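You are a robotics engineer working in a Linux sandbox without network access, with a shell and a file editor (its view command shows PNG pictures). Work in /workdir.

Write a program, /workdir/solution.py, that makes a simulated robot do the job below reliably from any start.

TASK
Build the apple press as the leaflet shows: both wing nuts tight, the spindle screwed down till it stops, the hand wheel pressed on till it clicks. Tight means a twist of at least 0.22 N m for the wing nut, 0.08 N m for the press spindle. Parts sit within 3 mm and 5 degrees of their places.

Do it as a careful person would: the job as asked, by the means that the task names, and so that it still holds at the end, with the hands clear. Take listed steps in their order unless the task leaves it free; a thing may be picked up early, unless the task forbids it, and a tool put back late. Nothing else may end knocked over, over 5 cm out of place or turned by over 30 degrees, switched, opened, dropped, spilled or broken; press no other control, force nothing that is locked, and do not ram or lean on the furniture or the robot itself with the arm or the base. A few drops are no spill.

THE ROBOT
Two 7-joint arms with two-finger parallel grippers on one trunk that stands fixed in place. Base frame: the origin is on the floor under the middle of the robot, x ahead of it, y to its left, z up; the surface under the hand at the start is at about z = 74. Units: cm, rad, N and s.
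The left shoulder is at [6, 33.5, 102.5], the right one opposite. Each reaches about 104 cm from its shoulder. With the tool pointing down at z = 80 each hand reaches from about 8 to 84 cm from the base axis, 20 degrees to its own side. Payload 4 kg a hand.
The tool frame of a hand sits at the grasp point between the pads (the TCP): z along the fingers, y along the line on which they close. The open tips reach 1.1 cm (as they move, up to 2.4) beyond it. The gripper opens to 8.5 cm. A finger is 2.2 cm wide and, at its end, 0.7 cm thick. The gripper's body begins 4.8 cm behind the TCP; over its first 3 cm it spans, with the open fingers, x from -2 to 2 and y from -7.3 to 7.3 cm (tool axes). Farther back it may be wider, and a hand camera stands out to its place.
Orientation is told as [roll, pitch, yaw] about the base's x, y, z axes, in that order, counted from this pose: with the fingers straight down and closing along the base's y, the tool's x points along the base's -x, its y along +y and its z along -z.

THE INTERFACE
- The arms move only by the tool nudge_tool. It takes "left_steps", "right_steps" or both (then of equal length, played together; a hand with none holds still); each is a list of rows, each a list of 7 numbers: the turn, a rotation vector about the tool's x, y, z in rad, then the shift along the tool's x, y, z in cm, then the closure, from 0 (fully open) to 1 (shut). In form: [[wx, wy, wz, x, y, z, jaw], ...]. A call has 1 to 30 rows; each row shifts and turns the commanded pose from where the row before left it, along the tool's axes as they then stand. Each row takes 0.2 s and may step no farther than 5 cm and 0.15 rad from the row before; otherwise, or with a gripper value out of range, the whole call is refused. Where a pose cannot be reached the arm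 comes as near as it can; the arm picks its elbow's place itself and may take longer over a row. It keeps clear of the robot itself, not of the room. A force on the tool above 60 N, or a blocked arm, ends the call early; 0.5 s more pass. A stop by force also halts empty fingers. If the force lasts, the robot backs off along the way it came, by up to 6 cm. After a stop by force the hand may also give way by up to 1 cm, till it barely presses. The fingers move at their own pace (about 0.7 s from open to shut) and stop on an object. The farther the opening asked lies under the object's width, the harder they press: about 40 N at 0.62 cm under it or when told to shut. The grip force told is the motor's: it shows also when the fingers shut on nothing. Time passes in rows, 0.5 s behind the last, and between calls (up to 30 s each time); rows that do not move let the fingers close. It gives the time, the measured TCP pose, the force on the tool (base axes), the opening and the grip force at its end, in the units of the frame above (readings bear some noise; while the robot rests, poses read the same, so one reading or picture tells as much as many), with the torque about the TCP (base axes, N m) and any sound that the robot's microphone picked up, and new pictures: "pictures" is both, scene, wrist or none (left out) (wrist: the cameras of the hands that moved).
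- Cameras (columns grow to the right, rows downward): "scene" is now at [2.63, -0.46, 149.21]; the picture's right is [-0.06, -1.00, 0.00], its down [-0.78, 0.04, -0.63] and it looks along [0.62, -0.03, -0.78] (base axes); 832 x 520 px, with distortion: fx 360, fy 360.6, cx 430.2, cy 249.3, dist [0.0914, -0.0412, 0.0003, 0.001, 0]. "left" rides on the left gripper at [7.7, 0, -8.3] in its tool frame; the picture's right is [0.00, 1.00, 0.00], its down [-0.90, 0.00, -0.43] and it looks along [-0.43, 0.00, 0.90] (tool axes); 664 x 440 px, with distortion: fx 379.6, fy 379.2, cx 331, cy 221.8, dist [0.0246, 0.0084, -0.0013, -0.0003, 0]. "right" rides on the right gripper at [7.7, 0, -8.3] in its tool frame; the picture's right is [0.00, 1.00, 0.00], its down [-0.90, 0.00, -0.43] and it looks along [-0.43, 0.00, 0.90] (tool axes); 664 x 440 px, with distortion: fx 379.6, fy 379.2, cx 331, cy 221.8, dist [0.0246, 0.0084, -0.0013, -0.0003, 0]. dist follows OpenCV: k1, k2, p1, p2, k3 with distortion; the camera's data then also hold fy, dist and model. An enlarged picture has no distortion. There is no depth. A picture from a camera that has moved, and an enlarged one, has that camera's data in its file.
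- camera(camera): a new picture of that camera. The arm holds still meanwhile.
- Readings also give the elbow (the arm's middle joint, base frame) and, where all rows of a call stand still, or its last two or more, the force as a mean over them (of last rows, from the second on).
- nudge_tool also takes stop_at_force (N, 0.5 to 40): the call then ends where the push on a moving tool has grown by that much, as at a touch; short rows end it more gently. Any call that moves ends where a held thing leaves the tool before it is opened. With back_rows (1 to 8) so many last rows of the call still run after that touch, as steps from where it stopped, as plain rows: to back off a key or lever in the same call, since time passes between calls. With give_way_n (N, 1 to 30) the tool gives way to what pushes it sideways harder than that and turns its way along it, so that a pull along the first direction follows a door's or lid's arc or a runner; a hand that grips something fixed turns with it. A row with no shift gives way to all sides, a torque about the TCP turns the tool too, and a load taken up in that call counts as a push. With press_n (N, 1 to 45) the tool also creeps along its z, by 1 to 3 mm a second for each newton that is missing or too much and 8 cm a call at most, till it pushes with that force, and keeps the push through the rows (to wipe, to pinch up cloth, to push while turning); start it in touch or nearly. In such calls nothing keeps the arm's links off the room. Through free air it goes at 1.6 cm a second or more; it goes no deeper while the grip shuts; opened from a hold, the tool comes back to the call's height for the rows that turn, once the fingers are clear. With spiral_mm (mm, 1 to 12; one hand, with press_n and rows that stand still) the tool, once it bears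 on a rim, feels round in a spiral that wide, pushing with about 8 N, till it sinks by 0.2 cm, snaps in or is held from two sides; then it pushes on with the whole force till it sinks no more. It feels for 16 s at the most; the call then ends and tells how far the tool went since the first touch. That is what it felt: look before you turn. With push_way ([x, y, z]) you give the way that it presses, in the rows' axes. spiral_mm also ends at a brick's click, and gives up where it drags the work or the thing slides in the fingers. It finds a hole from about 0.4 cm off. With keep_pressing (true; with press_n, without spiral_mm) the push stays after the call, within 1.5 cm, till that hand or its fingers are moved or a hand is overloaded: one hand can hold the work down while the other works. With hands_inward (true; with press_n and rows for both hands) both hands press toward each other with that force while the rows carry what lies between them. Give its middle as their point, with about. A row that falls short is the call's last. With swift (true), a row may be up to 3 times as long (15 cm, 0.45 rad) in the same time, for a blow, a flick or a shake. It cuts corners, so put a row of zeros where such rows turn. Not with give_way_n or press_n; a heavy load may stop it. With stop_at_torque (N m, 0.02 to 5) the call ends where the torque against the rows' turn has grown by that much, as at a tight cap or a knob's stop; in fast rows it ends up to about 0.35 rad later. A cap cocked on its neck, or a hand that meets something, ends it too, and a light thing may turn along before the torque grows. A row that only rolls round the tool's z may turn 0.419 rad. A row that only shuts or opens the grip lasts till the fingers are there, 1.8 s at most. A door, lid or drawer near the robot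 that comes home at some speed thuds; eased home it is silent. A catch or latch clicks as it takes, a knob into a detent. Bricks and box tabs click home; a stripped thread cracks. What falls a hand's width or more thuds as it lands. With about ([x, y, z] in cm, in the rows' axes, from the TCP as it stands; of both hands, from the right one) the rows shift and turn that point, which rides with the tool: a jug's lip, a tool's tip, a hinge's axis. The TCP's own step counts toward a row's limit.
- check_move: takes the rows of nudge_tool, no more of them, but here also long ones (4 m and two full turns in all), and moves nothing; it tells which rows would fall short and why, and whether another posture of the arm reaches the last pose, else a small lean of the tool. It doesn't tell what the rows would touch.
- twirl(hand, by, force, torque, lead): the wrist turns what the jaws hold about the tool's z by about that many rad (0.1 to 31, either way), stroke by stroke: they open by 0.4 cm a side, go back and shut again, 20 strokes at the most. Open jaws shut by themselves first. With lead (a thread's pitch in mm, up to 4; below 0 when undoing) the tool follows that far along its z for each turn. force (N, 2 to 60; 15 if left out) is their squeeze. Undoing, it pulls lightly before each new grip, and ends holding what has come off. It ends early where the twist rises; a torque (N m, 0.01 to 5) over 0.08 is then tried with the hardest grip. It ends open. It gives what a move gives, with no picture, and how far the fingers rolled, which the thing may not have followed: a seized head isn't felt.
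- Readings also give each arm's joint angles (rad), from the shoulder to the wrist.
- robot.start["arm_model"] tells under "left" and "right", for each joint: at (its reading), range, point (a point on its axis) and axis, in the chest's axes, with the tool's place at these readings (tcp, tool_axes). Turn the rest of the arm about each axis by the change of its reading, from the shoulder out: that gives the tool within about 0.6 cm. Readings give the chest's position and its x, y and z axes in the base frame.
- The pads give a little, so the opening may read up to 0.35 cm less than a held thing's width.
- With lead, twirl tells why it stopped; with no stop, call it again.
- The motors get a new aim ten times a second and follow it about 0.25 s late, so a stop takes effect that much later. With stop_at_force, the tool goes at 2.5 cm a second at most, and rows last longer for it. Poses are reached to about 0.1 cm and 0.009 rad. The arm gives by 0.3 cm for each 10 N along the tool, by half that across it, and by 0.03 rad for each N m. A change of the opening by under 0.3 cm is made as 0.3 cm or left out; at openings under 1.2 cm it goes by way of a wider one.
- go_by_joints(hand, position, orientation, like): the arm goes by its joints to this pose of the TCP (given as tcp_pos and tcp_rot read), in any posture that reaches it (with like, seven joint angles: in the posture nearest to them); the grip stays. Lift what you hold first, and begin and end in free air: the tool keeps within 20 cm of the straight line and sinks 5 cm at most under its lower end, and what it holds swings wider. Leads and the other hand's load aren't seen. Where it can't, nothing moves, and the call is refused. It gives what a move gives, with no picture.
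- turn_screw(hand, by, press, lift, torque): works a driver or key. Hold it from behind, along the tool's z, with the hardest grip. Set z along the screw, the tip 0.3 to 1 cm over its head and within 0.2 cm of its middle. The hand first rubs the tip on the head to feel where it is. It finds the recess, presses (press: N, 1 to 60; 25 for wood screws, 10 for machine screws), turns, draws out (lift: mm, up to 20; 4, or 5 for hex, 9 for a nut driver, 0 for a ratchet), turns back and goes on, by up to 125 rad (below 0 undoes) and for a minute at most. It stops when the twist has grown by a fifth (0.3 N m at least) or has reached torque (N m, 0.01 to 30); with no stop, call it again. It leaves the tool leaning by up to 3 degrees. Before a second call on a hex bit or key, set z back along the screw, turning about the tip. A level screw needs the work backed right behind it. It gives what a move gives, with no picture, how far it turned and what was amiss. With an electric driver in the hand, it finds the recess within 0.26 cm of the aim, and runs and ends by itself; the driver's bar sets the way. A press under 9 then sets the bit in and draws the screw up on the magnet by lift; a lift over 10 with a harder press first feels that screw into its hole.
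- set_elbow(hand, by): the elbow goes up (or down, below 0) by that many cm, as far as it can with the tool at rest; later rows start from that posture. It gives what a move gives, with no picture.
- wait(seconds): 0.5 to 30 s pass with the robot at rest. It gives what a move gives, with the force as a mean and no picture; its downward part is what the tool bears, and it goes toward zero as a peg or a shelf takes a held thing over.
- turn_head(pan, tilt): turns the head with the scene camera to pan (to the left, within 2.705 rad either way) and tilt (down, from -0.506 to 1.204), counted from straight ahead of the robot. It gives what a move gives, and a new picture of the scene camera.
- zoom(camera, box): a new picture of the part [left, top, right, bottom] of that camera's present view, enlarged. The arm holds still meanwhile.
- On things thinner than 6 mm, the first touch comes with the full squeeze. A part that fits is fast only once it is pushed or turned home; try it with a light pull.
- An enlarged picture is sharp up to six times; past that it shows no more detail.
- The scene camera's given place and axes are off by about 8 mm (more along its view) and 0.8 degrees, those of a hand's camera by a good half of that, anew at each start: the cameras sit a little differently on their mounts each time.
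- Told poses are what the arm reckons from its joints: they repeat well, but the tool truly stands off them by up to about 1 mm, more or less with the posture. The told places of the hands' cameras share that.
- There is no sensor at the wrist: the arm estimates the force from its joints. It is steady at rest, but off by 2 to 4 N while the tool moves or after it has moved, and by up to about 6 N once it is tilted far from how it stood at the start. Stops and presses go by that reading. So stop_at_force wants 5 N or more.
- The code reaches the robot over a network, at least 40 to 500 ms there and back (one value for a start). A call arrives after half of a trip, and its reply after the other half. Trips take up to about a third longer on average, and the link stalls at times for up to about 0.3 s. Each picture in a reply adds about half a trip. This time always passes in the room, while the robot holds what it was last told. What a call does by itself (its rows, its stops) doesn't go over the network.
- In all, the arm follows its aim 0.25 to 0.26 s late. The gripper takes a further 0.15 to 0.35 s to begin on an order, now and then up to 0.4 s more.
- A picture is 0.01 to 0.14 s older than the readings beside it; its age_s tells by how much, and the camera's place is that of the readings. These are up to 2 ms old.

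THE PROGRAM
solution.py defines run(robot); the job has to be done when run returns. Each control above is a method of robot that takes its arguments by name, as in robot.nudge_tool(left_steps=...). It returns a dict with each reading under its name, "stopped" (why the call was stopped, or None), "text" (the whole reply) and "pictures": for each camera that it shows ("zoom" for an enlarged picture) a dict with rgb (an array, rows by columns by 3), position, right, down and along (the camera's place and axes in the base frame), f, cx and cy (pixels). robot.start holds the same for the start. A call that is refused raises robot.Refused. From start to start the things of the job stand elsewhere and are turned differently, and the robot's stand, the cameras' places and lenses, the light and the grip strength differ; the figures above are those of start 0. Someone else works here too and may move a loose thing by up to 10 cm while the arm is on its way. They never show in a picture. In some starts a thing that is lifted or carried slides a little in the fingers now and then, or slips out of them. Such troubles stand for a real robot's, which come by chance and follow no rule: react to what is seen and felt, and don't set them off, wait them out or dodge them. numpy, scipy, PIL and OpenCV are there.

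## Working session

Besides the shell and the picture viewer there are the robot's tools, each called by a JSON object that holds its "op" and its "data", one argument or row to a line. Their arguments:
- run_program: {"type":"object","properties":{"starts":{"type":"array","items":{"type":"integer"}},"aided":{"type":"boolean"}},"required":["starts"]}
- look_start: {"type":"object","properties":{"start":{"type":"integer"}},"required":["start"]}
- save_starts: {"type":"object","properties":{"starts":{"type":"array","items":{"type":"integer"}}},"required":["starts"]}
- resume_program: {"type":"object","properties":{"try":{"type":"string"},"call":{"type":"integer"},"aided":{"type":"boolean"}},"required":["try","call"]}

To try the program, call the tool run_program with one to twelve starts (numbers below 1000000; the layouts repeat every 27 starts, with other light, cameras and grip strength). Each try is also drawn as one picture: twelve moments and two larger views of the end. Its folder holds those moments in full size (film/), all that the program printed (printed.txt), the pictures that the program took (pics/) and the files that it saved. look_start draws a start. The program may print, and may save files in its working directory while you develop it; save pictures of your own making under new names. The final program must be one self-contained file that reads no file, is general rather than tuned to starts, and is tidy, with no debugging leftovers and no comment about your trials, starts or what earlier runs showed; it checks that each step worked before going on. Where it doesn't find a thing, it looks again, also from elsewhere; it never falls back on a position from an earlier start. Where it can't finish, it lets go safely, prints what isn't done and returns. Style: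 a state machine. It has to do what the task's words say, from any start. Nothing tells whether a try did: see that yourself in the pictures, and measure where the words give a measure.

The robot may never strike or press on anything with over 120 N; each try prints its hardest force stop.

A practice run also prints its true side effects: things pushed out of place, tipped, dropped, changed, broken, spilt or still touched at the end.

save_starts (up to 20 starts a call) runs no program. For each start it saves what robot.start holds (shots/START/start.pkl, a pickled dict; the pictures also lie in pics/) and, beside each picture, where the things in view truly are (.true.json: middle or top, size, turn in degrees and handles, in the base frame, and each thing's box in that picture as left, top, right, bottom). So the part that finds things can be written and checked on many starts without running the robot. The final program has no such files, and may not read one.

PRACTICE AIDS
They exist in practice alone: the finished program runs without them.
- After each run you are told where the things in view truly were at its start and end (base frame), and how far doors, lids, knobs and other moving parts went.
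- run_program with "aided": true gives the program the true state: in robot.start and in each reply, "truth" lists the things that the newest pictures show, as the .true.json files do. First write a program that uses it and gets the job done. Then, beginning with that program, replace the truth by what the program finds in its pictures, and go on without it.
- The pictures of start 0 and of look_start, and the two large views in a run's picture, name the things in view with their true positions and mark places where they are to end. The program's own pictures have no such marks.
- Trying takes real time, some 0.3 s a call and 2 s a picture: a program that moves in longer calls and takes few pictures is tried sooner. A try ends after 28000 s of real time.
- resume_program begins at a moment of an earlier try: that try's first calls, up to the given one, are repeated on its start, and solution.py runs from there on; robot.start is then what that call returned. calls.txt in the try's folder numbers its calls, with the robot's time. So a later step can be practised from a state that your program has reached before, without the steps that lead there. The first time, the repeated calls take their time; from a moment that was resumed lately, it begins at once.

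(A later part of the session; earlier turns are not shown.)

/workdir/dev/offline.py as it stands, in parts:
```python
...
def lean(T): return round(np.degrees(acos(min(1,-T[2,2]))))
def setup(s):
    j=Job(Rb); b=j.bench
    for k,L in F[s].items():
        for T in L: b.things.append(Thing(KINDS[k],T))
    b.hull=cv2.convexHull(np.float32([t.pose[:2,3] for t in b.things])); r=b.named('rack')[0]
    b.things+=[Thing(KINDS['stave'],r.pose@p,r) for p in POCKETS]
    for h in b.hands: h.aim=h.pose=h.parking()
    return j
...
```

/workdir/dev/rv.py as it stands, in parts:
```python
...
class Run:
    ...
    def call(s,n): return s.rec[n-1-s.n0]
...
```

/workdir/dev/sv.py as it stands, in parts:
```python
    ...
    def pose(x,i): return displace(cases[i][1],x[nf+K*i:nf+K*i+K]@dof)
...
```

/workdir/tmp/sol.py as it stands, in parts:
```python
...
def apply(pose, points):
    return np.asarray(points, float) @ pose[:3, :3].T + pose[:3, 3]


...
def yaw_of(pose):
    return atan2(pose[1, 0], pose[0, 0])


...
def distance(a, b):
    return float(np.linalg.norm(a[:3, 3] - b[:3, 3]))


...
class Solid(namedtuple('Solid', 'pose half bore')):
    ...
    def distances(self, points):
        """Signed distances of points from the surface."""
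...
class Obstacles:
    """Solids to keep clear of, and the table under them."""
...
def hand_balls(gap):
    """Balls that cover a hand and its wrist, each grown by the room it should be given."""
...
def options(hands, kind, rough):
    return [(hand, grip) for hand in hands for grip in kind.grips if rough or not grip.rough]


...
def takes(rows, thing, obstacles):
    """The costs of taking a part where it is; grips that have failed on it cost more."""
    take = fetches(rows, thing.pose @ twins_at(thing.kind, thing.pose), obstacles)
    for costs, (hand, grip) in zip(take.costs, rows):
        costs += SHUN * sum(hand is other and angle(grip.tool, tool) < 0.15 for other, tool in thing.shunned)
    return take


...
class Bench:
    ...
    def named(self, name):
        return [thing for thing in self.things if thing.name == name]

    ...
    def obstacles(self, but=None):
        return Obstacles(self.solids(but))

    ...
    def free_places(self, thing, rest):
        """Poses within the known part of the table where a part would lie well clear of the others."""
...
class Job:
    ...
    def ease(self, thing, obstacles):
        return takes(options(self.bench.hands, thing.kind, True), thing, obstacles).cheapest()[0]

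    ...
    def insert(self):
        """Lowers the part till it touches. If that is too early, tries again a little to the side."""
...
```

View /workdir/tmp/a.png

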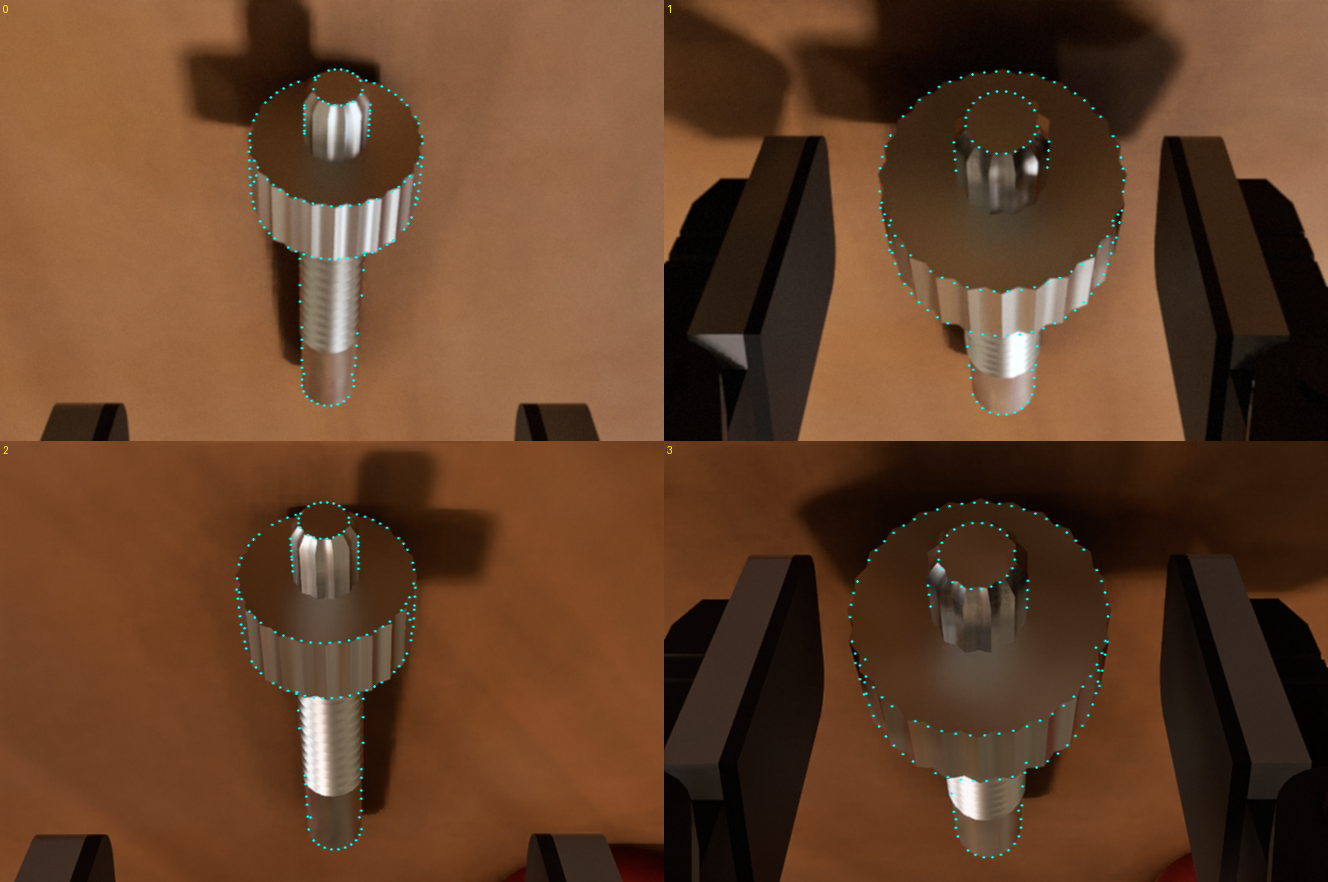

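```bash
cd /workdir && cat > tmp/t.py <<'E'
import sys; sys.path.insert(0,'/workdir/dev')
from rv import *
R=Run('020_start5')
for n in (218,219,220,221,223,224,225,226,340,341,342,343,344,345,346,347):
    name,k,r=R.call(n); side='left'
    if name=='nudge_tool': print(n,len(k[side+'_steps']),k.get('stop_at_force'),r['clock'],r[side+'_tcp_pos'],r[side+'_contact_force'],r[side+'_finger_gap'],(r['stopped'] or '')[:20])
import offline as O
for s,name in ((0,'nut'),(3,'spindle'),(20,'spindle'),(7,'pan')):
    j=O.setup(s); b=j.bench
    print(s,'base',b.named('base')[0].pose[:2,3],'leaflet',b.named('leaflet')[0].pose[:2,3])
    for t in b.named(name): print('  ',t.pose[:3,3],round(np.degrees(yaw_of(t.pose))),'ease now %.1f'%j.ease(t,b.obstacles(t)),'free %.1f'%j.ease(t,Obstacles([])),[(o.name,round(distance(o.pose,t.pose))) for o in b.things if o is not t and o.name!='stave' and distance(o.pose,t.pose)<22])
E
python3 tmp/t.py
```

```text
219 1 None 425.6 [66.11, 15.18, 91.98] [-2.2, 0.0, -1.2] 0.88 
220 23 8.0 430.9 [66.08, 15.13, 89.22] [-2.6, 1.6, 6.4] 0.88 
221 7 None 433.1 [66.09, 15.15, 91.98] [-2.4, 0.4, -1.0] 0.88 
223 9 None 438.6 [53.56, 42.58, 94.22] [-1.2, 0.5, -2.1] 0.88 
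224 4 None 440.1 [53.58, 42.65, 86.39] [-1.2, 0.6, -1.1] 0.88 
226 1 None 441.6 [53.57, 42.63, 86.43] [-1.0, 0.7, -1.1] 0.88 
340 1 None 645.0 [67.54, 10.28, 99.45] [0.0, 0.1, -1.9] 2.75 
341 30 8.0 651.8 [67.46, 10.34, 95.05] [-2.1, -1.1, -1.2] 2.75 
342 30 8.0 658.5 [67.42, 10.4, 90.6] [-1.7, 2.0, -2.2] 2.75 
343 3 8.0 659.9 [67.45, 10.39, 90.55] [-3.2, 3.0, 3.5] 2.75 
344 19 None 664.4 [67.42, 10.43, 99.39] [-1.4, 1.0, -3.4] 2.75 
345 4 None 666.1 [66.6, 11.85, 106.18] [1.0, 1.1, -2.0] 2.75 
346 3 None 667.6 [66.58, 11.88, 111.17] [-0.3, -0.4, -0.8] 2.75 
347 13 None 671.0 [71.11, 56.51, 94.03] [-1.1, 1.4, -0.7] 1.79 stopped in row 13 (l
0 base [67.643 -4.978] leaflet [87.469 -3.195]
   [79.418 -1.586 74.75 ] 66 ease now inf free 1.1 [('base', 12), ('leaflet', 8)]
   [46.344 -3.362 74.75 ] 75 ease now 0.9 free 0.9 [('base', 21)]
3 base [72.634  4.926] leaflet [88.431 -4.544]
   [ 89.552 -50.826  74.57 ] 162 ease now inf free inf [('wheel', 16)]
20 base [72.682 -0.031] leaflet [88.753 -2.976]
   [ 78.654 -48.785  74.57 ] -20 ease now inf free inf [('stand', 11), ('cup', 20), ('nut', 11)]
7 base [67.695 15.028] leaflet [90.366 13.303]
   [ 92.138 -26.495  74.   ] 79 ease now 0.2 free 0.2 []
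```

```bash
cd /workdir && cat > tmp/t.py <<'E'
import sys; sys.path.insert(0,'/workdir/dev')
from rv import *
import offline as O
j=O.setup(0); b=j.bench; t=b.named('nut')[0]; ob=b.obstacles(t)
rows=options(b.hands,t.kind,True); H=takes(rows,t,ob); out=[]
for r,(h,g) in enumerate(rows):
    if H.costs[r,0]<np.inf:
        T=H.ways[r,0,0]; gap=round(g.width+g.spare,1)
        rs=[min((s.distances(apply(T,p))-rad).min() for s in ob.solids) for p,rad in hand_balls(gap)]
        out.append((min(rs),h.side,g.width,O.lean(T),round(np.degrees(atan2(T[1,1],T[0,1]))),round(H.costs[r,0],1),np.round(rs,2),round(apply(T,hand_balls(gap)[0][0])[:,2].min()-74,2)))
for o in sorted(out,key=lambda o:-o[0])[:10]: print(o[1:])
j=O.setup(7); b=j.bench; t=b.named('pan')[0]
print([(o.name,o.pose[:2,3].round()) for o in b.things if o.name!='stave'])
P=b.free_places(t,t.kind.rests[0]); print(len(P),{tuple(p[:2,3]) for p in P})
E
python3 tmp/t.py
```

```text
('right', 3.3, 22, 105, np.float64(2.6), array([1.78, 0.08, 0.83]), np.float64(0.27))
('right', 3.3, 22, -75, np.float64(0.9), array([1.78, 0.08, 4.42]), np.float64(0.27))
('left', 4.0, 22, -114, np.float64(1.1), array([1.93, 0.05, 1.5 ]), np.float64(0.31))
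('left', 3.3, 28, -75, np.float64(1.8), array([ 1.43, -0.36,  3.86]), np.float64(0.26))
('right', 3.3, 28, -75, np.float64(0.6), array([ 1.43, -0.36,  3.86]), np.float64(0.26))
('left', 3.3, 28, 105, np.float64(2.4), array([ 1.43, -0.36, -0.39]), np.float64(0.26))
('right', 3.3, 28, 105, np.float64(2.0), array([ 1.43, -0.36, -0.39]), np.float64(0.26))
('right', 2.22, 28, -24, np.float64(2.1), array([ 1.35, -0.68,  3.28]), np.float64(0.22))
('right', 2.22, 28, 156, np.float64(2.7), array([ 1.35, -0.68, -0.32]), np.float64(0.22))
('left', 3.3, 34, -75, np.float64(1.2), array([ 1.09, -0.78,  3.16]), np.float64(0.26))
[('base', array([68., 15.])), ('leaflet', array([90., 13.])), ('rack', array([61., 42.])), ('stand', array([ 67., -25.])), ('pan', array([ 92., -26.])), ('hoop', array([79., 48.])), ('plate', array([56., 61.])), ('beam', array([ 52., -11.])), ('cup', array([ 50., -32.])), ('wheel', array([ 65., -33.])), ('spindle', array([ 64., -10.])), ('nut', array([71., -2.])), ('nut', array([84., -2.]))]
0 set()
```

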